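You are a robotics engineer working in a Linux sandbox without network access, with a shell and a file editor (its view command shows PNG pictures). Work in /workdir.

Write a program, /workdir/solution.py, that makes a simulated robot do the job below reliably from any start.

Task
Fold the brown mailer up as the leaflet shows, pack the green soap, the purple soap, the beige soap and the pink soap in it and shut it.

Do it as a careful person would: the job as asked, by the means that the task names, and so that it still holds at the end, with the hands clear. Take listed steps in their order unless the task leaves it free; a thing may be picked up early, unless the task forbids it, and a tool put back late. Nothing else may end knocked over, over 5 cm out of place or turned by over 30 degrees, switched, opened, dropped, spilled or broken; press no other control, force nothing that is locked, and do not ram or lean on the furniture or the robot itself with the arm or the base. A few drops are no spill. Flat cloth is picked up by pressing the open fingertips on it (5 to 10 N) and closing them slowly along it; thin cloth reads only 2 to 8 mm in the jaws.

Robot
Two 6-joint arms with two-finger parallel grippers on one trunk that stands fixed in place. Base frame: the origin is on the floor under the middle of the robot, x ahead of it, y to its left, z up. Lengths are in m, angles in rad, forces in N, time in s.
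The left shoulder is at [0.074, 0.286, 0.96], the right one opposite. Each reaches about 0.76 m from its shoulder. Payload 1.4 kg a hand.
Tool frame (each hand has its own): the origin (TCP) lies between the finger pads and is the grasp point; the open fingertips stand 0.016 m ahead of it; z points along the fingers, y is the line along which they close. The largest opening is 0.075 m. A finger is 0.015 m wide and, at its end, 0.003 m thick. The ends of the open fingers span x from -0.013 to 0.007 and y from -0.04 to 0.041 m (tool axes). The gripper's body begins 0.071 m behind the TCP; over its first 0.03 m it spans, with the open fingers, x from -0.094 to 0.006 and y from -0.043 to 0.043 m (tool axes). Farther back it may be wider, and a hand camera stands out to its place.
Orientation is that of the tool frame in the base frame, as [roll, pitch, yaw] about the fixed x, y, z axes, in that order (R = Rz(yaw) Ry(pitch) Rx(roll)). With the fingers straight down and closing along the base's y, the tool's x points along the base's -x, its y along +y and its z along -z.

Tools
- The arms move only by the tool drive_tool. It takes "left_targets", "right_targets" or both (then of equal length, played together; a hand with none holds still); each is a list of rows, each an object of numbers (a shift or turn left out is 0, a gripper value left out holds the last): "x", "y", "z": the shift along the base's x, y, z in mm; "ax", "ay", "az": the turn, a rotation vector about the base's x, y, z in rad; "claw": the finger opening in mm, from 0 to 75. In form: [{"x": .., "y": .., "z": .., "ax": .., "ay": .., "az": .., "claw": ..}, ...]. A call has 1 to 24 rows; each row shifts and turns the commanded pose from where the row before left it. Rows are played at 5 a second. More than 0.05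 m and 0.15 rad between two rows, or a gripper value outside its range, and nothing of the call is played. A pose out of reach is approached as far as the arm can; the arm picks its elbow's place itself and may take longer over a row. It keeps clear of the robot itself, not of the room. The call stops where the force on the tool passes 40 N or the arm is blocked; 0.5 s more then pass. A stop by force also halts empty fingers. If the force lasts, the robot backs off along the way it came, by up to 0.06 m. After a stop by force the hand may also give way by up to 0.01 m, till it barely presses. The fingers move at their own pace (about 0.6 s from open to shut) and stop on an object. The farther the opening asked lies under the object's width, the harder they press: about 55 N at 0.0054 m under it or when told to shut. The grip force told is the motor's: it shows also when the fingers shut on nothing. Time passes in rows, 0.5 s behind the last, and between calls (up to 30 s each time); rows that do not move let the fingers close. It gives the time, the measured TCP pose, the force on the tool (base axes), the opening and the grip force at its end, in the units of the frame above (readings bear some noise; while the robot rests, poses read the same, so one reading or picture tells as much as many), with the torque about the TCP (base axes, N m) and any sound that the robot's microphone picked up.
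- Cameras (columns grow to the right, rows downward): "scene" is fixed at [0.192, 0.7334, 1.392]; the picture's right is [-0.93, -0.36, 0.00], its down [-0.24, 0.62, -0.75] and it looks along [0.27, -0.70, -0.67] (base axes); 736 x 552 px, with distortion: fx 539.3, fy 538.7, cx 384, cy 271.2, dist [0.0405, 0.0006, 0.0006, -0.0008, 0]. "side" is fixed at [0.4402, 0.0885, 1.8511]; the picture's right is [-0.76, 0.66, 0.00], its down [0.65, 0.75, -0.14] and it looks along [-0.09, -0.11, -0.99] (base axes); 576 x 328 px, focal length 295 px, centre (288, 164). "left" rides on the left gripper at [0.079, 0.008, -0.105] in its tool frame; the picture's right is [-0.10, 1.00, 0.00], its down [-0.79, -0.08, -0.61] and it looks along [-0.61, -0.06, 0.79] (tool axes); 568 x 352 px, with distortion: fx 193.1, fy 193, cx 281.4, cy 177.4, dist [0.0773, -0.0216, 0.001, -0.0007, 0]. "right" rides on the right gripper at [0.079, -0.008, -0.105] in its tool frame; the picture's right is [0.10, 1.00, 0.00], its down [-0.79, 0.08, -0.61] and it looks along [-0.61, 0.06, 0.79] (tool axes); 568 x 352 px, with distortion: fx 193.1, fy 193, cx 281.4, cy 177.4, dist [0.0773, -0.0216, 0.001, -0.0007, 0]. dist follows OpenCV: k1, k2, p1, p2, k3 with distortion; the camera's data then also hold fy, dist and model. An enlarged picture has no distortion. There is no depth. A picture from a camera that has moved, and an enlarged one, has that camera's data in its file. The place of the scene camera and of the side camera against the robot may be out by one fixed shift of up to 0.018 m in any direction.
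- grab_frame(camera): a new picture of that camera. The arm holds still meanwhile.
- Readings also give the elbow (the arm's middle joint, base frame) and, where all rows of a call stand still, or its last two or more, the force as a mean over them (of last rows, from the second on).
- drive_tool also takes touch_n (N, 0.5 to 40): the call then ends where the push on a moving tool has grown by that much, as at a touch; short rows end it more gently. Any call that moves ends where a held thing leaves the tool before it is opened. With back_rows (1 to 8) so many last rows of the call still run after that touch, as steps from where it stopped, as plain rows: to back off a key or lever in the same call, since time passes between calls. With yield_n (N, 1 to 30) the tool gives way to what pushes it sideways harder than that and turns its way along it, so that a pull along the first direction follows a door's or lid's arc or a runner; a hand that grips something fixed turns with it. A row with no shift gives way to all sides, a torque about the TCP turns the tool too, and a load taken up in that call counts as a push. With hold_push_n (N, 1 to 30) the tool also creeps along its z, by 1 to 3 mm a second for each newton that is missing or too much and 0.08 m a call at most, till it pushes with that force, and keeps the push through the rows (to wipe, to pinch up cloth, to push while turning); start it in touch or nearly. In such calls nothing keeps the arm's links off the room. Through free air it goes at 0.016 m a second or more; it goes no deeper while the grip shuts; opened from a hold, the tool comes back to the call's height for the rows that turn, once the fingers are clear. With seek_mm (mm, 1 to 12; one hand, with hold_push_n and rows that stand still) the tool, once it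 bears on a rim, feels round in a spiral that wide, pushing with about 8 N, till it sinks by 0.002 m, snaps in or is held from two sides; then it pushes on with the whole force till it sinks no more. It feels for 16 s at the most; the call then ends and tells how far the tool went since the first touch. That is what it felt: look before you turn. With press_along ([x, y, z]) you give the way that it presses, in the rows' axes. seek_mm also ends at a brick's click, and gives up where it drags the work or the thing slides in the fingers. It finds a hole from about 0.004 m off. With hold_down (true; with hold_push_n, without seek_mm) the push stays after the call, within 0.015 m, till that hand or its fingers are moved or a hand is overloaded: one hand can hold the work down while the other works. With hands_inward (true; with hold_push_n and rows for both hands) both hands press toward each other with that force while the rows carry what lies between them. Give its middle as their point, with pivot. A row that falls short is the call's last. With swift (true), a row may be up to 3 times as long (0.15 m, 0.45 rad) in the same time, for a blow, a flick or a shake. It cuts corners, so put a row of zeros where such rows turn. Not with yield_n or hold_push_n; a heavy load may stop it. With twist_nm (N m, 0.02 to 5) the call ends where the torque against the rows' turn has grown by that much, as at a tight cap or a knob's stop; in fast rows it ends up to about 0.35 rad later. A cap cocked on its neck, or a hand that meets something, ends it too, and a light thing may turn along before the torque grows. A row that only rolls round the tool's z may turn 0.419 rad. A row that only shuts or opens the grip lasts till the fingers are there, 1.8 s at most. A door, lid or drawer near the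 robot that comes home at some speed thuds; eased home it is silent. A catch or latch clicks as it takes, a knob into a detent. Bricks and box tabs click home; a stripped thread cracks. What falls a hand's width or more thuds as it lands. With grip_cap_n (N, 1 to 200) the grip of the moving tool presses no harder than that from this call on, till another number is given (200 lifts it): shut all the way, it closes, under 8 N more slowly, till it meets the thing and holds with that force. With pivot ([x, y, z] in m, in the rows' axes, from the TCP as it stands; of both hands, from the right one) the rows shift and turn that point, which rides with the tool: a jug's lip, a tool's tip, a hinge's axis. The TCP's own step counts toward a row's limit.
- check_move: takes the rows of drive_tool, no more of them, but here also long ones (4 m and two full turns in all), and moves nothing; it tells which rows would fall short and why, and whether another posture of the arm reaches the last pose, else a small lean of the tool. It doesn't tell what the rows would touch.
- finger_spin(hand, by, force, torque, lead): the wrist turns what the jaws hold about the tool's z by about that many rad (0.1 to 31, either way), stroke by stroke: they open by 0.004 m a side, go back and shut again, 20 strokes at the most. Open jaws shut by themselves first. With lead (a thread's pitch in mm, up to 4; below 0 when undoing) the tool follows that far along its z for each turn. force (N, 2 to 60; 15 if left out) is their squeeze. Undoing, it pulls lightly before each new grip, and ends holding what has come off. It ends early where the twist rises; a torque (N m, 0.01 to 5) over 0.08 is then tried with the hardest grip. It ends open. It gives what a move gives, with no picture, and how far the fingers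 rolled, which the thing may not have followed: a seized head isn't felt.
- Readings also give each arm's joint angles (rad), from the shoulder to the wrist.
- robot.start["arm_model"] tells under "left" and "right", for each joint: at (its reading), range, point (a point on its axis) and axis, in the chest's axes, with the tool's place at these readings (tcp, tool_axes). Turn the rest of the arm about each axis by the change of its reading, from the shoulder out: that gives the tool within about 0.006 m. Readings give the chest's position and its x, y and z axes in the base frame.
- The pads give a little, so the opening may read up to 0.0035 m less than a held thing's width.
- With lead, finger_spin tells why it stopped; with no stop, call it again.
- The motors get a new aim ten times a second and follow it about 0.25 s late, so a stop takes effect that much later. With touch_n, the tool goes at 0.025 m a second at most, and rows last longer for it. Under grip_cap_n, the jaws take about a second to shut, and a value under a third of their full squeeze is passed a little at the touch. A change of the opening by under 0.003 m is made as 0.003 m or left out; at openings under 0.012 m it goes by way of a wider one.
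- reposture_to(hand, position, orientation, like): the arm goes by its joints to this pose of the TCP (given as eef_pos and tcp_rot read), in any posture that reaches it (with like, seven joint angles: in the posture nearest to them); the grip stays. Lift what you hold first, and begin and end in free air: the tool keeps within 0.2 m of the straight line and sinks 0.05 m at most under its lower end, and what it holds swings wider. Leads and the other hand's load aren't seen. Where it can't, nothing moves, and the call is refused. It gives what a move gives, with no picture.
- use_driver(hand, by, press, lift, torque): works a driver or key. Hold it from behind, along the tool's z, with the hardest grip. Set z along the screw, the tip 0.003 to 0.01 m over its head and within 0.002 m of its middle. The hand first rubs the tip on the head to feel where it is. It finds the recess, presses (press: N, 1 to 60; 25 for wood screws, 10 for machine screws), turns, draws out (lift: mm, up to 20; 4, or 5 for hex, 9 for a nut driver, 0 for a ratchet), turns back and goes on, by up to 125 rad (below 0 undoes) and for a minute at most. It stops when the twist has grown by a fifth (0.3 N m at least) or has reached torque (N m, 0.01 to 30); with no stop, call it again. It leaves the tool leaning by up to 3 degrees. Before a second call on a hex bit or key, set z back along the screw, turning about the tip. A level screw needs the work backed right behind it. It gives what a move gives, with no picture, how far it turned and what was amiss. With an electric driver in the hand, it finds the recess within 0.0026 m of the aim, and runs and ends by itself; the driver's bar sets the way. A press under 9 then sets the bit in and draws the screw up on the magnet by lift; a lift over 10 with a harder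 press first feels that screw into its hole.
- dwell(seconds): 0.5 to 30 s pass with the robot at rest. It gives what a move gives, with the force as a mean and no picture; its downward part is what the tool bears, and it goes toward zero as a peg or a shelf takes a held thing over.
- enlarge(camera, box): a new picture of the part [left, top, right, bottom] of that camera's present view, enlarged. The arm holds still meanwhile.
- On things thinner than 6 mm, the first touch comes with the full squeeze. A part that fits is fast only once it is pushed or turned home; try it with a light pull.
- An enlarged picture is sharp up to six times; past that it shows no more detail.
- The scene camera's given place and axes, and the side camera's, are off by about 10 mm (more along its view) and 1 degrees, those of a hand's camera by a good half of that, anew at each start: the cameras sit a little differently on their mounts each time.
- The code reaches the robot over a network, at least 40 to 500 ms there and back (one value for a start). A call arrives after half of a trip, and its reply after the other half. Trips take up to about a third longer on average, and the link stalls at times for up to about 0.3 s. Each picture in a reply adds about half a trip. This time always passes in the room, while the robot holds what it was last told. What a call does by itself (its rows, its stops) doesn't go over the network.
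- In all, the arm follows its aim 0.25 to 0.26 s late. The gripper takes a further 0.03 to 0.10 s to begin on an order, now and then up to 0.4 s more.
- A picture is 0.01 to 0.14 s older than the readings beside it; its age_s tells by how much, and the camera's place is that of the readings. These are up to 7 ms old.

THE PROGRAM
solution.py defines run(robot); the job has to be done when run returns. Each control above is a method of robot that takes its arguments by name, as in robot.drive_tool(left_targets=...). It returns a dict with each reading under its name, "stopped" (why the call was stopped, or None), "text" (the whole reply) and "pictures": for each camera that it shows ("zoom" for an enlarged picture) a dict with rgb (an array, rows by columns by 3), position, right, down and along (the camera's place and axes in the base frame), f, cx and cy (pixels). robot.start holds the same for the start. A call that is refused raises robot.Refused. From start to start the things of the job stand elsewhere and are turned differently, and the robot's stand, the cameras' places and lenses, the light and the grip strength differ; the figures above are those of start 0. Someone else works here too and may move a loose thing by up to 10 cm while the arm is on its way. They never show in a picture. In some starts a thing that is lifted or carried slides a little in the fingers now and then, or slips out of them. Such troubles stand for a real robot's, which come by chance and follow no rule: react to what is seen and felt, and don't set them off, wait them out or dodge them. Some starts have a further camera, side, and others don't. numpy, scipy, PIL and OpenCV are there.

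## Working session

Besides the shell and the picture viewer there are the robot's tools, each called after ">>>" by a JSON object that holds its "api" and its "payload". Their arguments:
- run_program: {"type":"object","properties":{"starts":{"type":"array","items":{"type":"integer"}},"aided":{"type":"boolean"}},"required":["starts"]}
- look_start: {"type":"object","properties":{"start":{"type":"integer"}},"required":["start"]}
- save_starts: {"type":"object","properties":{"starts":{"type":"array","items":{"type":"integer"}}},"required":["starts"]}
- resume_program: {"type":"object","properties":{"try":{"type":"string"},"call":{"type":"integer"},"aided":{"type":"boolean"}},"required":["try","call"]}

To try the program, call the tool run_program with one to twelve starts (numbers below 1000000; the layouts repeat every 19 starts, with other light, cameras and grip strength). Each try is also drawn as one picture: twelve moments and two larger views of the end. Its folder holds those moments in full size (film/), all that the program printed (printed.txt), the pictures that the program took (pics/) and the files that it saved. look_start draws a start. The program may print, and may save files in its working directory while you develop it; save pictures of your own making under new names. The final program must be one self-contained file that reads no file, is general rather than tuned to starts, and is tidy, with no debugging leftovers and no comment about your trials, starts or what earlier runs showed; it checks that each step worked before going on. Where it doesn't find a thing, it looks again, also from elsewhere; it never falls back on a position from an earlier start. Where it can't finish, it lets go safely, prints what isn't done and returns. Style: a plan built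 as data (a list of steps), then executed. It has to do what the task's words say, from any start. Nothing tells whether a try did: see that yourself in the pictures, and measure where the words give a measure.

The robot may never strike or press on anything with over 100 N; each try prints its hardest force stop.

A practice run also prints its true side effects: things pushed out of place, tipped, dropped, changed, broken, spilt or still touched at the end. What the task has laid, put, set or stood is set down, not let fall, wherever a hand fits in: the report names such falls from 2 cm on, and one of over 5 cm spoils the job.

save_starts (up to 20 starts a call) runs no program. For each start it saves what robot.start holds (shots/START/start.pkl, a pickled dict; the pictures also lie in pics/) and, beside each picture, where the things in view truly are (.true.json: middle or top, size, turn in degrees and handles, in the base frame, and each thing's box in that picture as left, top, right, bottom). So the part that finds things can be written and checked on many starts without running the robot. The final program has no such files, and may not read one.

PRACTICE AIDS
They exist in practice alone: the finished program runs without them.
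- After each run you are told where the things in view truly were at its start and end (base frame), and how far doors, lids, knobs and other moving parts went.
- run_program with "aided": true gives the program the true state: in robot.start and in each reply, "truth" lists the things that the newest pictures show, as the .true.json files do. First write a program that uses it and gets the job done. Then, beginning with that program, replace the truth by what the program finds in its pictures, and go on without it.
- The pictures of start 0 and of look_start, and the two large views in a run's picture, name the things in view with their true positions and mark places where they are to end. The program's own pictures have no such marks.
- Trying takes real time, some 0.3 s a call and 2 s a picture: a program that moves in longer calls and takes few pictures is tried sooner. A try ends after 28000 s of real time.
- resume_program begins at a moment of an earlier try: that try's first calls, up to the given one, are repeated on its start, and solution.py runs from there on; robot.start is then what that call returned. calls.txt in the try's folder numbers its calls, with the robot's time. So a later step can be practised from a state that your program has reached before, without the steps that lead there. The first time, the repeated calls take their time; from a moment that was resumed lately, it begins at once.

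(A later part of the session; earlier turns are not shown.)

```bash
cd /workdir; cat /tmp/dryall.txt; grep -v " : " runs/070_start0/log.txt | cut -c1-165 | sed 's/  */ /g' | grep -v "^ c[0-9]* look . 0\.[89]. d[0-5]\..$"
```

```text
L7: 1Pb 2C(33,26,-123)Pc(37,30,-143)B 3 4PB 5TT 6C(39,22,-133)b 7B 8C(29,20,-103)b 9C(37,20,-93)r 10B 11R 12C(45,16,-43)t 13t 14T 15T 16C(43,16,-93)b 17B 18T 19S 20C(45,14,-23)S 21t ok
L14: 1Pb 2 3C(34,11,-42)PC(30,15,-62)b 4PB 5C(34,15,-42)TC(34,23,-62)T 6b 7B 8b 9 !{"the hands can't get at it", 'again'} FAILED rolling the right wall in [ 34.2  22.8 -62. ]
L5: 1Pb 2 3Pb 4PB 5C(42,14,-116)tt 6b 7B 8b 9C(42,12,-96)r 10B 11R 12c(44,8,-46)t 13t 14t 15t 16b 17bbbb (20s) !{'no free way for the right hand'} 18T 19S 20S 21t ok
== 0 s0 c0 t0 real0 cpu1 finding the mailer
 c20 look l 0.97 d5.4 M(339,204,0,-64,0)
 c22 look r 0.98 d17.8
== 1 s1 c26 t29 real29 cpu3 raising a panel to hold the blank by
 c26 pinch at[347 203 -62] l s2.8 z[ 0 0 -10] x[-10 0 0] 
 c28 look l 0.93 d6.2
 c38 . up tip[ 52.1 -66. 18.4] w51.5 g0 F[ 1 2 -16] fw=0(4)
 c45 survey 0.98 d2.8 fw=4
== 1 s2 c45 t64 real72 cpu5 raising a panel to hold the blank by
 c45 pinch at[346 204 -63] l s1.9 z[ -1 0 -10] x[-10 0 1] 
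 c58 . up tip[ 57.5 -73.4 18.1] w50.5 g4 F[ 2 4 -14] fw=4(49)
 c65 survey 0.98 d6.6 fw=20 M(342,206,0,-63,0)
== 1 s3 c65 t105 real117 cpu7 raising a panel to hold the blank by
 c65 bend at[350 208 -63] r s1.3 z[-3 3 -9] x[ 9 -3 -4] | hold l s2.2 z[ 4 -4 -9] x[ 6 -6 5]
 c81 . set miss[-0.4 0.2 -0.2] tip[ 53. -111.7 3.7] w0.0 g40 F[-1 2 -5]
 c93 survey 0.99 d3.3 fw=39
== 1 s4 c93 t146 real177 cpu10 raising a panel to hold the blank by
 c93 bend at[350 208 -63] r s2.4 z[-5 2 -8] x[ 8 1 -5] | hold l s3.1 z[ 0 0 -10] x[ 0 -10 0]
 c108 . set miss[-4.7 -4.7 -4.7] tip[ 55.8 -108.1 9.3] w0.0 g37 F[-1 1 -1]
 c119 . bent holder[ 0.3 -0. 0. ] tip[ 54.2 -28.1 27.2] w0.0 g38 F[ -2 3 -11] fw=79(144) rfe=0(-16) lfe=0(-16)
 c133 survey 0.95 d0.6 fw=86 rfe=-9(-10)
== 3 s5 c133 t210 real279 cpu15 folding the right back ear
 c133 carry at[350 209 -63] l s3.0 z[ 0 1 -10] x[-10 0 0] 
folding the right back ear: the arm fell short
 c139 survey 0.96 d0.4
== 3 s6 c139 t223 real292 cpu16 folding the right back ear
 c139 carry at[350 208 -63] r s2.9 z[-3 1 -9] x[10 0 -3] 
 c150 . carried miss[ 2.4 -0.6 -1.2] tip[ 140.4 -128.3 27.6] w2.0 g55 F[ 1 -1 1] lfe=-0(-9) M(341,83,0,-83,0)
 c158 survey 0.97 d3.9 lfe=-9(-9)
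 c158 pinch at[350 86 -83] l s2.6 z[ 0 2 -10] x[ 0 -10 -2] 
folding the right back ear: the arm fell short
 c164 survey 0.98 d0.4
== 3 s7 c164 t265 real344 cpu20 folding the right back ear
 c164 pinch at[350 86 -83] l s2.1 z[ 0 0 -10] x[ 0 -10 0] 
 c177 . up tip[96.8 77.2 18.7] w55.9 g5 F[ -3 1 -13] rbe=0(49)
 c183 survey 0.97 d2.8 rbe=20(20)
== 3 s8 c183 t304 real394 cpu23 folding the right back ear
 c183 bend at[350 87 -83] r s3.6 z[-6 0 -8] x[ 0 -10 0] | hold l s3.1 z[ 0 0 -10] x[ 5 -9 0]
 c199 . set miss[ 1.7 -0.5 1.7] tip[130.5 79.4 6.7] w0.0 g41 F[-2 -1 -1]
 c212 . bent holder[-0. 0. 0.] tip[54.3 76.7 22.5] w0.0 g40 F[-1 -1 -3] rbe=75(144)
 c225 survey 0.98 d4.2 rbe=82(81)
== 4 s9 c225 t356 real474 cpu25 folding the left back ear
 c225 pinch at[351 86 -83] l s2.7 z[ 0 2 -10] x[ 0 -10 -2] 
 c238 . up tip[-94.5 75.1 20.1] w56.1 g4 F[ 2 1 -17] lbe=0(50)
 c244 survey 0.98 d2.0 lbe=21(21)
== 4 s10 c244 t394 real520 cpu28 folding the left back ear
 c244 bend at[350 88 -83] l s3.8 z[ 7 3 -7] x[ 4 -9 0] | hold r s3.0 z[ -2 1 -10] x[ 9 -2 -3]
 c257 . set miss[ 0.5 0.3 -0.8] tip[-131.3 77.6 1.9] w0.0 g13 F[ 3 2 -4]
 c270 . bent holder[-0. 0. -0.] tip[-54.3 80.2 28.7] w0.0 g13 F[ 4 3 -3] lbe=75(139)
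 c283 survey 0.98 d2.3 lbe=78(76)
== 5 s11 c283 t447 real602 cpu31 folding the back wall
 c283 twist at[351 88 -84] l s-1.5 z[ 2 -3 -9] x[ -1 -10 2] 
 c292 . twisted tip[-96.8 40.9 34.6] w1.5 g55 F[ 1 4 -9] bw=0(46) lbe=78(79) M(319,90,0,-83,0)
 c301 survey 0.81 d3.1 fw=100 row=5(0) M(343,85,20,-83,20)
== 5 s12 c301 t480 real654 cpu34 folding the back wall
 c301 twist at[349 90 -83] l s-2.0 z[ 2 -3 -9] x[-1 -9 3] 
 c303 look l 0.68 d0.3 bw=0(21)
 c310 . twisted tip[-92.7 50.6 40.8] w1.5 g56 F[ 1 3 -8] bw=0(48) M(328,87,0,-83,0)
 c318 survey 0.34 d0.0 bw=23 M(338,87,0,-84,0)
 c321 survey 0.87 d2.0 fw=86 row=1(0)
== 5 s13 c321 t515 real705 cpu36 folding the back wall
 c321 twist at[347 91 -84] r s0.4 z[ -2 1 -10] x[ 1 -10 -1] 
 c330 . twisted tip[85.5 42.1 45.5] w1.5 g55 F[ 0 2 -8] bw=23(74) M(340,92,0,-85,0)
 c339 survey 0.90 d3.5 bw=36 lbe=78(76)
== 6 s14 c339 t555 real759 cpu38 folding the right front ear
 c339 bend at[349 93 -84] r s3.8 z[-4 2 -9] x[-9 -4 3] | hold l s2.2 z[ 4 1 -9] x[-9 0 -4]
 c354 . set miss[-0. 0.6 -1.1] tip[116.3 -80.6 29.1] w0.0 g42 F[3 0 6]
 c367 . bent holder[ 0.2 0.3 -0. ] tip[ 66.2 -33.7 32.3] w0.0 g42 F[ 0 -1 -2] rfe=71(142)
 c381 survey 0.90 d9.7 rfe=73(79) M(347,87,0,-83,0)
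== 7 s15 c381 t612 real860 cpu40 folding the left front ear
 c381 bend at[357 90 -83] l s3.5 z[ 4 -4 -8] x[9 1 4] | hold r s2.9 z[-4 1 -9] x[ 9 0 -4]
 c397 . set miss[ 0.4 0. -1.1] tip[-118.4 -78.2 32.8] w0.0 g41 F[ 4 -1 -2]
 c410 . bent holder[ 0.3 0.2 -0. ] tip[-64.3 -29.3 36. ] w0.0 g41 F[ 1 0 -2] lfe=71(134)
 c424 survey 0.90 d1.7 lfe=73(74)
== 8 s16 c424 t669 real968 cpu43 folding the right outer wall
 c424 bend at[355 91 -83] r s2.2 z[-5 5 -7] x[-5 -8 -3] | hold l s2.9 z[ 1 1 -10] x[-10 0 -1]
 c434 look r 0.84 d2.2 rfe=75(79) M(344,85,1,-83,0)
 !! c440 stopped: stopped in row 4 (right hand): the force on the tool passed its limit at 40 N (the readings are from after the
 [('l', array([286.7, 144. , 808.3]), [0.9, 0.0, 0.3]), ('r', array([ 375.5, -108.3, 747.6]), [-0.5, 0.2, -0.3])]
folding the right outer wall: stopped in row 4 (right hand): the force on the tool passed its limit at 40 N (the readings are from after the stop); the commanded pos
 c453 survey 0.03 d0.1 lfe=73(67) M(404,186,35,16,38)
 c456 survey 0.29 d0.0
 c460 survey 0.11 d0.0
folding the right outer wall: the mailer can't be made out
 c463 survey 0.24 d0.0
 c466 survey 0.22 d0.0
 c470 survey 0.16 d0.0
folding the right outer wall: the mailer can't be made out
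 c473 survey 0.22 d0.0
 c476 survey 0.24 d0.0
 c480 survey 0.16 d0.0
folding the right outer wall: the mailer can't be made out
 c483 survey 0.18 d0.0
 c486 survey 0.36 d0.0
 c490 survey 0.17 d0.0
folding the right outer wall: the mailer can't be made out
== 8 s17 c490 end
```

```bash
cd /workdir; stat -c '%y %n' runs/070_start*/state00.pkl runs/070_start*/printed.txt | cut -c12-19,36-; grep -h "!!" runs/070_start*/log.txt | cut -c1-150; grep -E "^ *(43[5-9]|440)\b" runs/070_start0/calls.txt | cut -c1-260; sed -n '/c81 /,/c93 survey/p' runs/070_start0/log.txt | sed 's/  */ /g'| cut -c1-90;  grep -v " : " runs/070_start13/log.txt | cut -c1-150 | sed 's/  */ /g' | grep -v "^ c[0-9]* look . 0\.[89]. d[0-5]\..$" | grep -v "^==\|set miss" | sed -n '1,32p;/roll at/,$p' | head -75
```

```text
09:18:03 runs/070_start0/state00.pkl
09:18:03 runs/070_start13/state00.pkl
09:36:15 runs/070_start0/printed.txt
09:53:21 runs/070_start13/printed.txt
   !! c134 right hand : row 18 (row 18: joint 4 at its end (1 is at the shoulder); short by 0.009 m and 0.017 rad)
   !! c159 right hand : row 16 (row 16: joint 4 at its end (1 is at the shoulder); short by 0.008 m and 0.017 rad)
   !! c440 stopped: stopped in row 4 (right hand): the force on the tool passed its limit at 40 N (the readings are from after the
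   !! c113 stopped: stopped in row 3 (right hand): the arm was blocked (hand on something outside); the commanded pose is now the 
   !! c586 stopped: stopped in row 4 (right hand): the held thing left the tool; the commanded pose is now the measured one
   !! c649 stopped: stopped in row 4 (right hand): the held thing left the tool; the commanded pose is now the measured one
   !! c705 stopped: stopped in row 3 (right hand): the held thing left the tool; the commanded pose is now the measured one
435 688.6 s drive_tool
436 690.3 s drive_tool
437 691.7 s drive_tool
438 692.7 s drive_tool
439 693.6 s drive_tool
440 695.3 s drive_tool
 c81 . set miss[-0.4 0.2 -0.2] tip[ 53. -111.7 3.7] w0.0 g40 F[-1 2 -5]
 c82 : 32 miss[-0.6 -2.3 -3.2] lead[0. 0. 0.]
 c83 : 44 miss[-0.3 -4.5 -3.3] lead[0.3 1.4 1.9]
 c84 : 55 miss[-0.9 -5.7 -0.5] lead[0.5 4.1 3.9]
 c85 : 67 miss[-0.1 13.4 12.6] lead[1.1 7.5 4.2]
 c93 survey 0.99 d3.3 fw=39
 c20 look r 0.98 d45.7 M(482,269,0,-96,0)
 c22 look l 0.98 d7.1
 c26 pinch at[478 268 -97] l s-0.4 z[-3 0 -9] x[-9 0 3] 
 c28 look l 0.78 d3.9
 c38 . up tip[-56.2 -68.1 16.8] w53.0 g0 F[ 0 -1 -20] fw=0(4)
 c45 survey 0.98 d9.2 fw=3(4)
 c45 pinch at[474 269 -96] l s-0.1 z[ -3 0 -10] x[-10 0 3] 
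 c60 . up tip[-53.6 -66.1 13.3] w51.9 g0 F[ 0 -1 -20]
 c68 survey 0.99 d0.9
 c68 pinch at[474 268 -96] l s-0.7 z[ -3 0 -10] x[-10 0 3] 
 c83 . up tip[-54.3 -71.7 15. ] w56.9 g5 F[ 0 -1 -21] fw=5(49) M(479,270,0,-96,0)
 c91 survey 0.98 d2.0 fw=20(22)
 c91 bend at[472 269 -96] r s2.7 z[-7 3 -7] x[4 9 0] | hold l s2.3 z[ 0 0 -10] x[ 0 -10 0]
 !! c113 stopped: stopped in row 3 (right hand): the arm was blocked (hand on something outside); the commanded pose is now the 
 [('l', array([504.3, 304.4, 744.8]), [0.2, -0.9, 3.5]), ('r', array([383. , 257.1, 771.9]), [-1.0, 0.4, -0.6])]
raising a panel to hold the blank by: stopped in row 3 (right hand): the arm was blocked (hand on something outside); the commanded pose is now the me
 c125 survey 0.39 d0.2 fw=79(50) bw=-0(3) M(550,242,66,-83,19)
 c129 survey 0.95 d95.1 fw=42(41) M(544,223,5,-79,2)
 c129 pinch at[538 221 -79] l s0.7 z[ 0 6 -8] x[ 0 -8 -6] 
 c133 look l 0.83 d8.4
 c143 . up tip[94.2 70.4 19. ] w51.1 g0 F[ -5 -5 -11] bw=0(0) rbe=0(17) row=1(5) M(540,228,1,-82,0)
 c150 survey 0.96 d23.8 rbe=12(13) row=6(4) M(538,232,1,-82,0)
 c150 pinch at[531 231 -82] l s1.3 z[ 0 5 -9] x[ 0 -9 -5] 
 c163 . up tip[95.6 74.1 18.4] w49.5 g4 F[ -2 -2 -16] rbe=13(58)
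 c170 survey 0.98 d16.0 rbe=26 M(532,243,0,-83,0)
 c170 pinch at[525 243 -84] l s2.3 z[ 0 4 -9] x[ 0 -9 -4] 
 c184 . up tip[-94.6 78.8 20.1] w54.6 g5 F[ 2 -1 -16] lbe=0(48)
 c191 survey 0.98 d0.3 lbe=20(21)
 c191 carry at[525 243 -83] l s3.1 z[ 0 0 -10] x[10 -3 0] 
 c201 . carried miss[0.6 2.4 0.5] tip[-48.2 -28.6 0.1] w70.6 g1 F[-2 -2 -5] row=6(0) M(501,244,0,-83,0)
 c209 survey 0.98 d7.9 row=2(0)
 c209 bend at[494 245 -83] r s3.8 z[-6 6 -5] x[7 7 0] | hold l s2.1 z[ 0 0 -10] x[ 0 -10 0]
 c565 roll at[461 190 -63] r s2.8 z[ 0 6 -8] x[ 0 -8 -6] | hold l s1.0 z[ 1 -2 -10] x[ -1 -10 2]
 c575 . twisted tip[-90.2 22.1 27.4] w1.6 g55 F[-1 -2 -3] bw=24(92) rbe=83(88) lbe=81(88) M(453,195,0,-69,0)
 c577 look r 0.56 d0.4 bw=92(92)
 c581 . roll tip[111.5 2. 98.9] w60.1 g0 F[-1 0 -2] row=44(84) rwtT=1(8) riw=1(8) rwg=1(-3)
 c583 . roll tip[70.8 -0.2 57.2] w60.1 g0 F[-2 2 -7] rfe=75(90) row=44(90) rwtT=1(16) riw=1(81)
 c585 . roll tip[65.2 -9.9 21.9] w28.1 g1 F[-2 3 -7] rbe=83(92) riw=1(134)
 !! c586 stopped: stopped in row 4 (right hand): the held thing left the tool; the commanded pose is now the measured one
 [('l', array([442.8, 282.4, 771.9]), [-2.1, 0.7, 3.8]), ('r', array([480.6, 123.8, 749.2]), [-1.4, -1.7, 2.3])]
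rolling the right wall in: stopped in row 4 (right hand): the held thing left the tool; the commanded pose is now the measured one
 c598 survey 0.79 d19.1 bw=46 rfe=75(85) row=46(51) riw=1(75) lbe=81(80) M(457,193,0,-68,0)
 c598 carry at[449 190 -68] l s3.0 z[ -2 1 -10] x[-10 0 2] 
 c602 look l 0.69 d0.5 rbe=83(82)
 c610 . carried miss[2.7 0.1 1.7] tip[ 56.4 -103.5 30.5] w2.0 g55 F[ 2 -3 -2] bw=46(41) row=46(42) riw=1(80) M(441,135,0,-87,0)
 c618 survey 0.74 d1.9 bw=41 row=50(42) riw=1(75)
 c618 roll at[433 133 -87] r s2.0 z[ 0 4 -9] x[ 0 -9 -4] | hold l s1.5 z[ 1 1 -10] x[ -1 -10 -1]
 c621 look l 0.69 d0.7
 c627 . twisted tip[-88.6 26.1 32.8] w1.6 g55 F[-1 1 -7] bw=41(92) M(444,133,0,-85,0)
 c629 look r 0.62 d0.6 bw=92(92)
 c633 . roll tip[104.3 -15.7 95.7] w60.5 g0 F[ 0 0 -1]
 c635 . roll tip[ 65.8 -21.6 55.6] w60.5 g0 F[-2 2 -8] rwtT=1(21) riw=1(100)
 c637 . roll tip[ 70.2 -20.8 54. ] w29.3 g2 F[ -6 6 -17] rbe=83(88) rfe=75(106) row=50(51)
 c639 . roll tip[ 71.8 -20.4 53.9] w22.2 g2 F[ -7 6 -26]
 c642 . squeezed tip[ 73.9 -17.8 56.4] w3.9 g5 F[-3 5 -9]
 c645 . eased tip[124.9 -33.5 45. ] w12.1 g0 F[1 0 0] rfe=75(81) row=50(18) rwtT=1(18) riw=1(84)
 c648 . squeezed tip[135.9 -36.6 21.9] w3.5 g8 F[ -8 5 -13] row=50(-0) rwtT=1(12) riw=1(92) M(444,139,0,-86,0)
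 !! c649 stopped: stopped in row 4 (right hand): the held thing left the tool; the commanded pose is now the measured one
 [('l', array([457.8, 226.8, 777.1]), [-0.6, 0.5, 2.3]), ('r', array([405.6, -5.6, 765. ]), [0.2, 0.6, 2.0])]
rolling the right wall in: stopped in row 4 (right hand): the held thing left the tool; the commanded pose is now the measured one
 c662 survey 0.82 d5.8 bw=48 rbe=83(82) rwtT=1(17) riw=1(75)
 c662 roll at[435 136 -85] r s2.8 z[ 0 6 -8] x[ 0 -8 -6] | hold l s1.4 z[ 1 2 -10] x[ -1 -10 -2]
 c664 look l 0.65 d0.4
 c670 . twisted tip[-89.6 23.9 31.6] w1.6 g55 F[-1 2 -9] bw=48(91) M(440,138,0,-84,0)
 c672 look r 0.34 d0.1 bw=92(91)
rolling the right wall in: the mailer isn't where it was
 c679 survey 0.88 d1.7 bw=47 row=67 rwtT=43 riw=4(74)
 c679 roll at[434 134 -85] r s2.2 z[ 0 5 -9] x[ 0 -9 -5] | hold l s0.7 z[ 2 2 -10] x[ -1 -10 -2]
 c681 look l 0.66 d0.3
 c687 . twisted tip[-89. 23.9 29.8] w1.6 g55 F[-1 1 -8] bw=47(91) lbe=79(83) M(435,140,0,-88,0)
 c689 look r 0.45 d0.2 bw=92(91) rwtT=43(17)
 c692 . roll tip[102.1 -16.9 96.5] w59.7 g0 F[ 0 0 -1]
 c694 . roll tip[ 72.2 -32.7 42.4] w59.7 g0 F[-1 1 -2] row=67(8)
 c696 . roll tip[ 64. -32.2 18.3] w28.9 g0 F[-1 2 -5] rfe=75(92)
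 c698 . roll tip[ 77.7 -43.2 6.3] w21.5 g0 F[ 1 1 -2] rfe=75(85)
```

```bash
cd /workdir && wc -l dev/*.py && ls runs | tail -8
```

```text
   180 dev/arm.py
   286 dev/bench.py
   106 dev/blank.py
   143 dev/body.py
    13 dev/build.py
    59 dev/cam.py
   109 dev/debug.py
     3 dev/dry.py
    65 dev/e0.py
    46 dev/e1.py
    39 dev/e2.py
    32 dev/e3.py
    24 dev/e4.py
     9 dev/ed.py
    85 dev/fake.py
   165 dev/kin.py
    16 dev/lib.py
    24 dev/maps.py
    11 dev/mont.py
   170 dev/pack.py
     6 dev/pics.py
   137 dev/place.py
    83 dev/plan.py
    10 dev/plot.py
    21 dev/redo.py
    40 dev/show.py
   404 dev/skills.py
   116 dev/table.py
   252 dev/track.py
  2654 total
067_start11
067_start13
068_start0
068_start13
068_start7
069_start13
070_start0
070_start13
```

```bash
cd /workdir && cat dev/kin.py dev/cam.py dev/blank.py | head -520
```

```text
import contextlib
import functools
from typing import Callable, NamedTuple

import cv2
import numpy as np
from scipy import ndimage
from scipy.optimize import least_squares
from scipy.sparse.csgraph import dijkstra
from scipy.spatial import ConvexHull, cKDTree
from scipy.spatial.transform import Rotation as Rot

MM, DEG = 0.001, np.pi / 180
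TABLE = 0.74
HANDS = ("left", "right")
OTHER = {"left": "right", "right": "left"}
EX, EY, EZ = np.eye(3)
NOTHING = np.array([[0, 0, -9.0]])


class Trouble(Exception):
    """A step can't be done as things stand."""


class OutOfReach(Trouble):
    """There is no place at which the hands could do a job."""


# ---------------------------------------------------------------- geometry

def rot(vector):
    return Rot.from_rotvec(vector).as_matrix()


def rotvec(matrix):
    return Rot.from_matrix(matrix).as_rotvec()


def norm(v):
    return np.linalg.norm(v, axis=-1)


def unit(v):
    v = np.asarray(v, float)
    return v / np.maximum(norm(v), 1e-12)[..., None]


def wrapped(angle, period=2 * np.pi):
    return (angle + period / 2) % period - period / 2


def frame(R=np.eye(3), p=(0, 0, 0)):
    R, p = np.asarray(R), np.asarray(p)
    T = np.zeros(np.broadcast_shapes(R.shape[:-2], p.shape[:-1]) + (4, 4))
    T[..., :3, :3], T[..., :3, 3], T[..., 3, 3] = R, p, 1
    return T


def turned(R, v):
    return (R @ np.asarray(v, float)[..., None])[..., 0]


def inv(T):
    back = np.swapaxes(T[..., :3, :3], -1, -2)
    return frame(back, -turned(back, T[..., :3, 3]))


def apply(T, points):
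    """The points (one, or rows of them) moved by each of the motions T."""
    points = np.asarray(points, T.dtype)
    shift = T[..., :3, 3] if points.ndim == 1 else T[..., None, :3, 3]
    return points @ np.swapaxes(T[..., :3, :3], -1, -2) + shift


def about(point, axis, angle):
    """The motion that turns by angle about the line through point along axis."""
    R = rot(np.asarray(axis, float) * angle)
    return frame(R, point - R @ point)


def shifted(T, d):
    return frame(T[..., :3, :3], T[..., :3, 3] + d)


def blend(A, B, t):
    return frame(rot(t * rotvec(B[:3, :3] @ A[:3, :3].T)) @ A[:3, :3], A[:3, 3] + t * (B[:3, 3] - A[:3, 3]))


def axes(z, x):
    """Tool axes with the fingers along z and the camera side as near to x as can be."""
    z = unit(z)
    x = unit(np.asarray(x, float) - np.dot(x, z) * z)
    return np.column_stack([x, np.cross(z, x), z])


def on_table(x, y, yaw, z=TABLE + MM):
    return frame(rot(EZ * yaw), (x, y, z))


def yaw_of(T):
    return np.arctan2(T[1, 0], T[0, 0])


# ---------------------------------------------------------------- the arms

SHOULDER = {"left": np.array([0.06, 0.3, 0.96]), "right": np.array([0.06, -0.3, 0.96])}
UPPER, FORE, FORE_BEND = 0.264, np.hypot(0.245, 0.06), np.arctan2(0.06, 0.245)
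LIMITS = np.array([[-2.58, 2.58], [-1.536, 2.059], [0.035, 3.054], [-1.536, 1.536], [-1.536, 1.536], [-2.059, 2.059]])
TIP = np.array([0, 0, 0.016])


def joints(hand, T):
    """Joint angles (elbow up) for tool poses T; out of reach, the elbow is straight."""
    x, z = T[..., :3, 0], T[..., :3, 2]
    w = T[..., :3, 3] - 0.044 * x - 0.1663 * z - SHOULDER[hand]
    q1 = np.arctan2(w[..., 1], w[..., 0])
    c, s = np.cos(q1), np.sin(q1)
    zr, zt = z[..., 0] * c + z[..., 1] * s, z[..., 1] * c - z[..., 0] * s
    xr, xt = x[..., 0] * c + x[..., 1] * s, x[..., 1] * c - x[..., 0] * s
    pitch, q5 = np.arctan2(-zr, -z[..., 2]), np.arcsin(np.clip(zt, -1, 1))
    r = np.hypot(w[..., 0], w[..., 1]) + 0.074 * np.sin(pitch) - 0.02
    h = w[..., 2] + 0.074 * np.cos(pitch)
    bend = np.arccos(np.clip((r * r + h * h - UPPER ** 2 - FORE ** 2) / (2 * UPPER * FORE), -1, 1))
    q2 = np.arctan2(r, h) - np.arctan2(FORE * np.sin(bend), UPPER + FORE * np.cos(bend))
    q3 = bend + FORE_BEND
    q6 = np.arctan2(xt / np.maximum(np.cos(q5), 1e-9), x[..., 2] * np.sin(pitch) - xr * np.cos(pitch))
    return np.stack([q1, q2, q3, pitch + np.pi - q2 - q3, q5, q6], -1)


def leeway(q):
    """The least angle by which a joint stays off its stop, or the elbow off being stretched."""
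    return np.minimum(np.minimum(q - LIMITS[:, 0], LIMITS[:, 1] - q).min(-1), 0.5 * (q[..., 2] - FORE_BEND - 0.25))


def chain(hand, q):
    """Tool poses for joint angles q, with a point on each joint's axis and those axes."""
    a1, a2, a3, a4, a5, a6 = np.moveaxis(np.asarray(q)[..., None], -2, 0)
    out, side = np.cos(a1) * EX + np.sin(a1) * EY, np.cos(a1) * EY - np.sin(a1) * EX

    def way(angle):
        return np.sin(angle) * out + np.cos(angle) * EZ
    p1 = SHOULDER[hand] + 0 * out
    p2 = p1 + 0.02 * out
    p3 = p2 + UPPER * way(a2)
    p4 = p3 + FORE * way(a2 + a3 - FORE_BEND)
    down, ahead = way(a2 + a3 + a4), way(a2 + a3 + a4 - np.pi / 2)
    p5 = p4 + 0.074 * down
    z, y = np.cos(a5) * down + np.sin(a5) * side, np.cos(a5) * side - np.sin(a5) * down
    x, y = np.sin(a6) * y - np.cos(a6) * ahead, np.cos(a6) * y + np.sin(a6) * ahead
    T = frame(np.stack([x, y, z], -1), p5 + 0.044 * x + 0.1663 * z)
    return T, np.stack([p1, p2, p3, p4, p5, p5], -2), np.stack([EZ + 0 * out, side, side, side, ahead, z], -2)


def torques(hand, q, force):
    """The joint torques with which the fingertips push with this force."""
    T, points, ways = chain(hand, q)
    return turned(np.cross(ways, apply(T, TIP)[..., None, :] - points), force)


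def weight(hand, q):
    """The torques that the arm's own weight puts on its joints."""
    T, p, ways = chain(hand, q)
    parts = [((p[1] + p[2]) / 2, 1.4, 2), ((p[2] + p[3]) / 2, 1.0, 3), (p[3], 0.4, 3), (p[4], 0.35, 4),
             (apply(T, [-0.035, 0, -0.1]), 0.8, 6)]
    return sum((np.cross(at - p, -9.81 * mass * EZ) * ways).sum(1) * (np.arange(6) < borne_by) for at, mass, borne_by in parts)


# ---------------------------------------------------------------- pictures

class View:
    """A picture with its lens and the pose (camera to base) that came with it."""

    def __init__(self, picture):
        self.rgb = np.asarray(picture["rgb"])[..., :3].astype(np.float32)
        self.size = np.array(self.rgb.shape[1::-1])
        self.focal = np.array([picture["f"], picture.get("fy", picture["f"])])
        self.centre = np.array([picture["cx"], picture["cy"]])
        self.dist = np.asarray(picture.get("dist", np.zeros(5)), float)
        turn = Rot.from_matrix(np.column_stack([picture[k] for k in ("right", "down", "along")])).as_matrix()
        self.pose = frame(turn, picture["position"])

    def pixels(self, p):
        """Pixels of points given in the camera's axes; those that it can't see land far outside."""
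        k1, k2, p1, p2, k3 = self.dist
        depth = np.maximum(p[..., 2], 1e-4)
        x, y = p[..., 0] / depth, p[..., 1] / depth
        r2 = np.minimum(x * x + y * y, 3.2)
        gain = 1 + r2 * (k1 + r2 * (k2 + r2 * k3))
        u = x * gain + 2 * p1 * x * y + p2 * (r2 + 2 * x * x)
        v = y * gain + 2 * p2 * x * y + p1 * (r2 + 2 * y * y)
        return np.clip(np.stack([u, v], -1), -20, 20) * self.focal + self.centre

    def project(self, points, pose):
        return self.pixels(apply(inv(pose), points))

    def on_level(self, uv, z, pose):
        """Where the rays through these pixels meet the level plane at height z."""
        K = np.array([[self.focal[0], 0, self.centre[0]], [0, self.focal[1], self.centre[1]], [0, 0, 1]])
        xy = cv2.undistortPoints(np.asarray(uv, float).reshape(-1, 1, 2), K, self.dist)[:, 0]
        ways = np.column_stack([xy, np.ones(len(xy))]) @ pose[:3, :3].T
        return pose[:3, 3] + ways * ((z - pose[2, 3]) / np.minimum(ways[:, 2:], -1e-6))

    def holds(self, uv, border=2):
        return np.all((uv >= border) & (uv <= self.size - 1 - border), -1)


def sample(image, uv):
    uv = np.atleast_2d(uv).astype(np.float32)
    grid = uv if uv.ndim == 3 else uv[None]
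    out = cv2.remap(image, grid[..., 0], grid[..., 1], cv2.INTER_LINEAR, borderMode=cv2.BORDER_REPLICATE)
    return out if uv.ndim == 3 else out[0]


def nudge(T, d):
    """T shifted by d[:3] and turned by d[3:] in its own axes."""
    return T @ frame(rot(d[3:6]), d[:3])


def peak(score, steps):
    """For each row of score, the place of its highest value between the steps, and that value."""
    i = np.clip(score.argmax(1), 1, score.shape[1] - 2)
    a, b, c = (np.take_along_axis(score, (i + k)[:, None], 1)[:, 0] for k in (-1, 0, 1))
    part = np.clip(0.5 * (a - c) / np.minimum(a - 2 * b + c, -1e-9), -1, 1)
    return steps[i] + part * (steps[1] - steps[0]), b



# ---------------------------------------------------------------- the mailer

HALF_CARD = 1 * MM
SIDES = {"right": 1, "left": -1}
ENDS = {"back": 1, "front": -1}
SLOT = [(79.1, 17.8), (83.3, 17.8), (83.3, 41.5), (79.1, 41.5)]


def mirrored(half):
    """A panel's outline from its half at x > 0."""
    return half + [(-x, y) for x, y in half[::-1]]


def cut_panels():
    """The flat blank in mm, x to its right, y to its lid: name -> (parent, crease point, outward way, outline)."""
    arc = np.linspace(0, np.pi / 2, 6)
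    notch = [(11 * np.cos(a), -108.3 + 11 * np.sin(a)) for a in arc[:-1]]
    corner = [(49.8 + 23 * np.cos(a), 241.6 + 23 * np.sin(a)) for a in arc]
    panels = {
        "base": (None, None, None, mirrored([(87.1, -56.2), (87.1, 56.2)])),
        "front wall": ("base", (0, -56.2), (0, -1), mirrored([(84, -56.2), (84, -108.3)] + notch)),
        "back wall": ("base", (0, 56.2), (0, 1), mirrored([(84, 56.2), (84, 108.3)])),
        "lid": ("back wall", (0, 108.3), (0, 1), mirrored([(76.8, 108.3), (76.8, 217.6)])),
        "tuck flap": ("lid", (0, 217.6), (0, 1), mirrored([(72.8, 217.6)] + corner)),
    }
    ear = [(84, 58.8), (132, 58.8), (136, 62.8), (136, 90.8), (112, 104.8), (84, 106.3)]
    wing = [(76.8, 110.8), (84, 112.3), (91, 115.7), (98, 122.1), (105.8, 131.5), (113.7, 144.4), (120.7, 157.3),
            (120.7, 196.8), (76.8, 212.1)]
    inner = [(145.5, 53.6), (195.3, 50.5), (195.3, 40.5), (197.7, 38.5), (197.7, 21), (195.3, 19)]
    for side, s in SIDES.items():
        def add(name, parent, half, both=False, end=1):
            points = half + [(x, -y) for x, y in half[::-1]] if both else half
            panels[f"{side} {name}"] = (parent, (s * half[0][0], 0), (s, 0), [(s * x, end * y) for x, y in points])
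        for end, e in ENDS.items():
            add(f"{end} ear", f"{end} wall", ear, end=e)
        add("outer wall", "base", [(87.1, 57), (139.5, 57)], True)
        add("wall top", f"{side} outer wall", [(139.5, 54), (145.5, 53.6)], True)
        add("inner wall", f"{side} wall top", inner, True)
        add("wing", "lid", wing)
    return panels


class Blank:
    """The blank's shape: its panels and creases, with points on the panels' rims and faces."""

    def __init__(self):
        panels = cut_panels()
        self.names = list(panels)
        self.index = {name: i for i, name in enumerate(self.names)}
        self.parent = [self.index.get(p[0], -2) for p in panels.values()]
        self.crease = np.array([[*(p[1] or (0, 0)), 0] for p in panels.values()]) * MM
        self.outward = np.array([[*(p[2] or (1, 0)), 0] for p in panels.values()], float)
        self.axis = np.cross(self.outward, EZ)
        self.carries = np.eye(len(panels), dtype=bool)
        for i, parent in list(enumerate(self.parent))[1:]:
            self.carries[:, i] |= self.carries[:, parent]
        self.outline = [np.array([[x, y, 0] for x, y in p[3]]) * MM for p in panels.values()]
        slots = [np.array([[s * x, e * y, 0] for x, y in SLOT]) * MM for s in (1, -1) for e in (1, -1)]
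        self.map = np.full((1200, 1200), -1, np.int16)
        rim = []
        for i, outline in list(enumerate(self.outline)) + [(-1, slot) for slot in slots]:
            cv2.fillPoly(self.map, [np.round((outline[:, :2] * 2000 + 600) * 16).astype(np.int32)], i, shift=4)
            after = np.roll(outline, -1, 0)
            turn = np.sign(np.cross(outline, after)[:, 2].sum() * (i + 0.5))
            for a, b in zip(outline, after):
                count = int(norm(b - a) / (4 * MM) + 0.3)
                rim += [(a + (k + 0.5) / count * (b - a), np.cross(unit(b - a), EZ) * turn, max(i, 0)) for k in range(count)]
        self.points, self.normals, self.owner = map(np.array, zip(*rim))
        self.beyond = self.panel_at(self.points + self.normals * 0.9 * MM)
        self.at_root = self.beyond == np.take(self.parent, self.owner)
        self.hinged = np.bincount(self.owner, self.at_root) * 4 * MM
        rims = [np.vstack([np.linspace(a, b, 1 + int(norm(b - a) / 0.02), endpoint=False) for a, b in zip(outline, np.roll(outline, -1, 0))])
                for outline in self.outline]
        self.rim, self.rim_ends = np.vstack(rims), np.cumsum([len(rim) for rim in rims])[:-1]
        self.rim_owner = np.repeat(np.arange(len(rims)), [len(rim) for rim in rims])
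        grid = np.stack(np.meshgrid(np.arange(-200, 201, 8), np.arange(-108, 270, 8), [0]), -1).reshape(-1, 3) * MM
        self.face = grid[self.panel_at(grid) >= 0]
        self.skin = np.vstack([self.points, self.face])
        self.skin_owner = np.r_[self.owner, self.panel_at(self.face)]

    def panel_at(self, flat):
        cell = np.clip(np.round(flat[..., :2] * 2000 + 600), 0, 1199).astype(int)
        return self.map[cell[..., 1], cell[..., 0]]

    def frames(self, pose, angles):
        """For each panel, the motion from the flat drawing to its place."""
        R = rot(self.axis * angles[:, None])
        out = frame(R, self.crease - turned(R, self.crease))
        out[0] = pose
        for i in range(1, len(out)):
            out[i] = out[self.parent[i]] @ out[i]
        return out

    def hinges(self, frames):
        """A point on each crease, and each crease's direction."""
        return turned(frames[:, :3, :3], self.crease) + frames[:, :3, 3], turned(frames[:, :3, :3], self.axis)

    def cloud(self, frames):
        T = frames[self.skin_owner]
        return turned(T[:, :3, :3], self.skin) + T[:, :3, 3]


BLANK = Blank()
```

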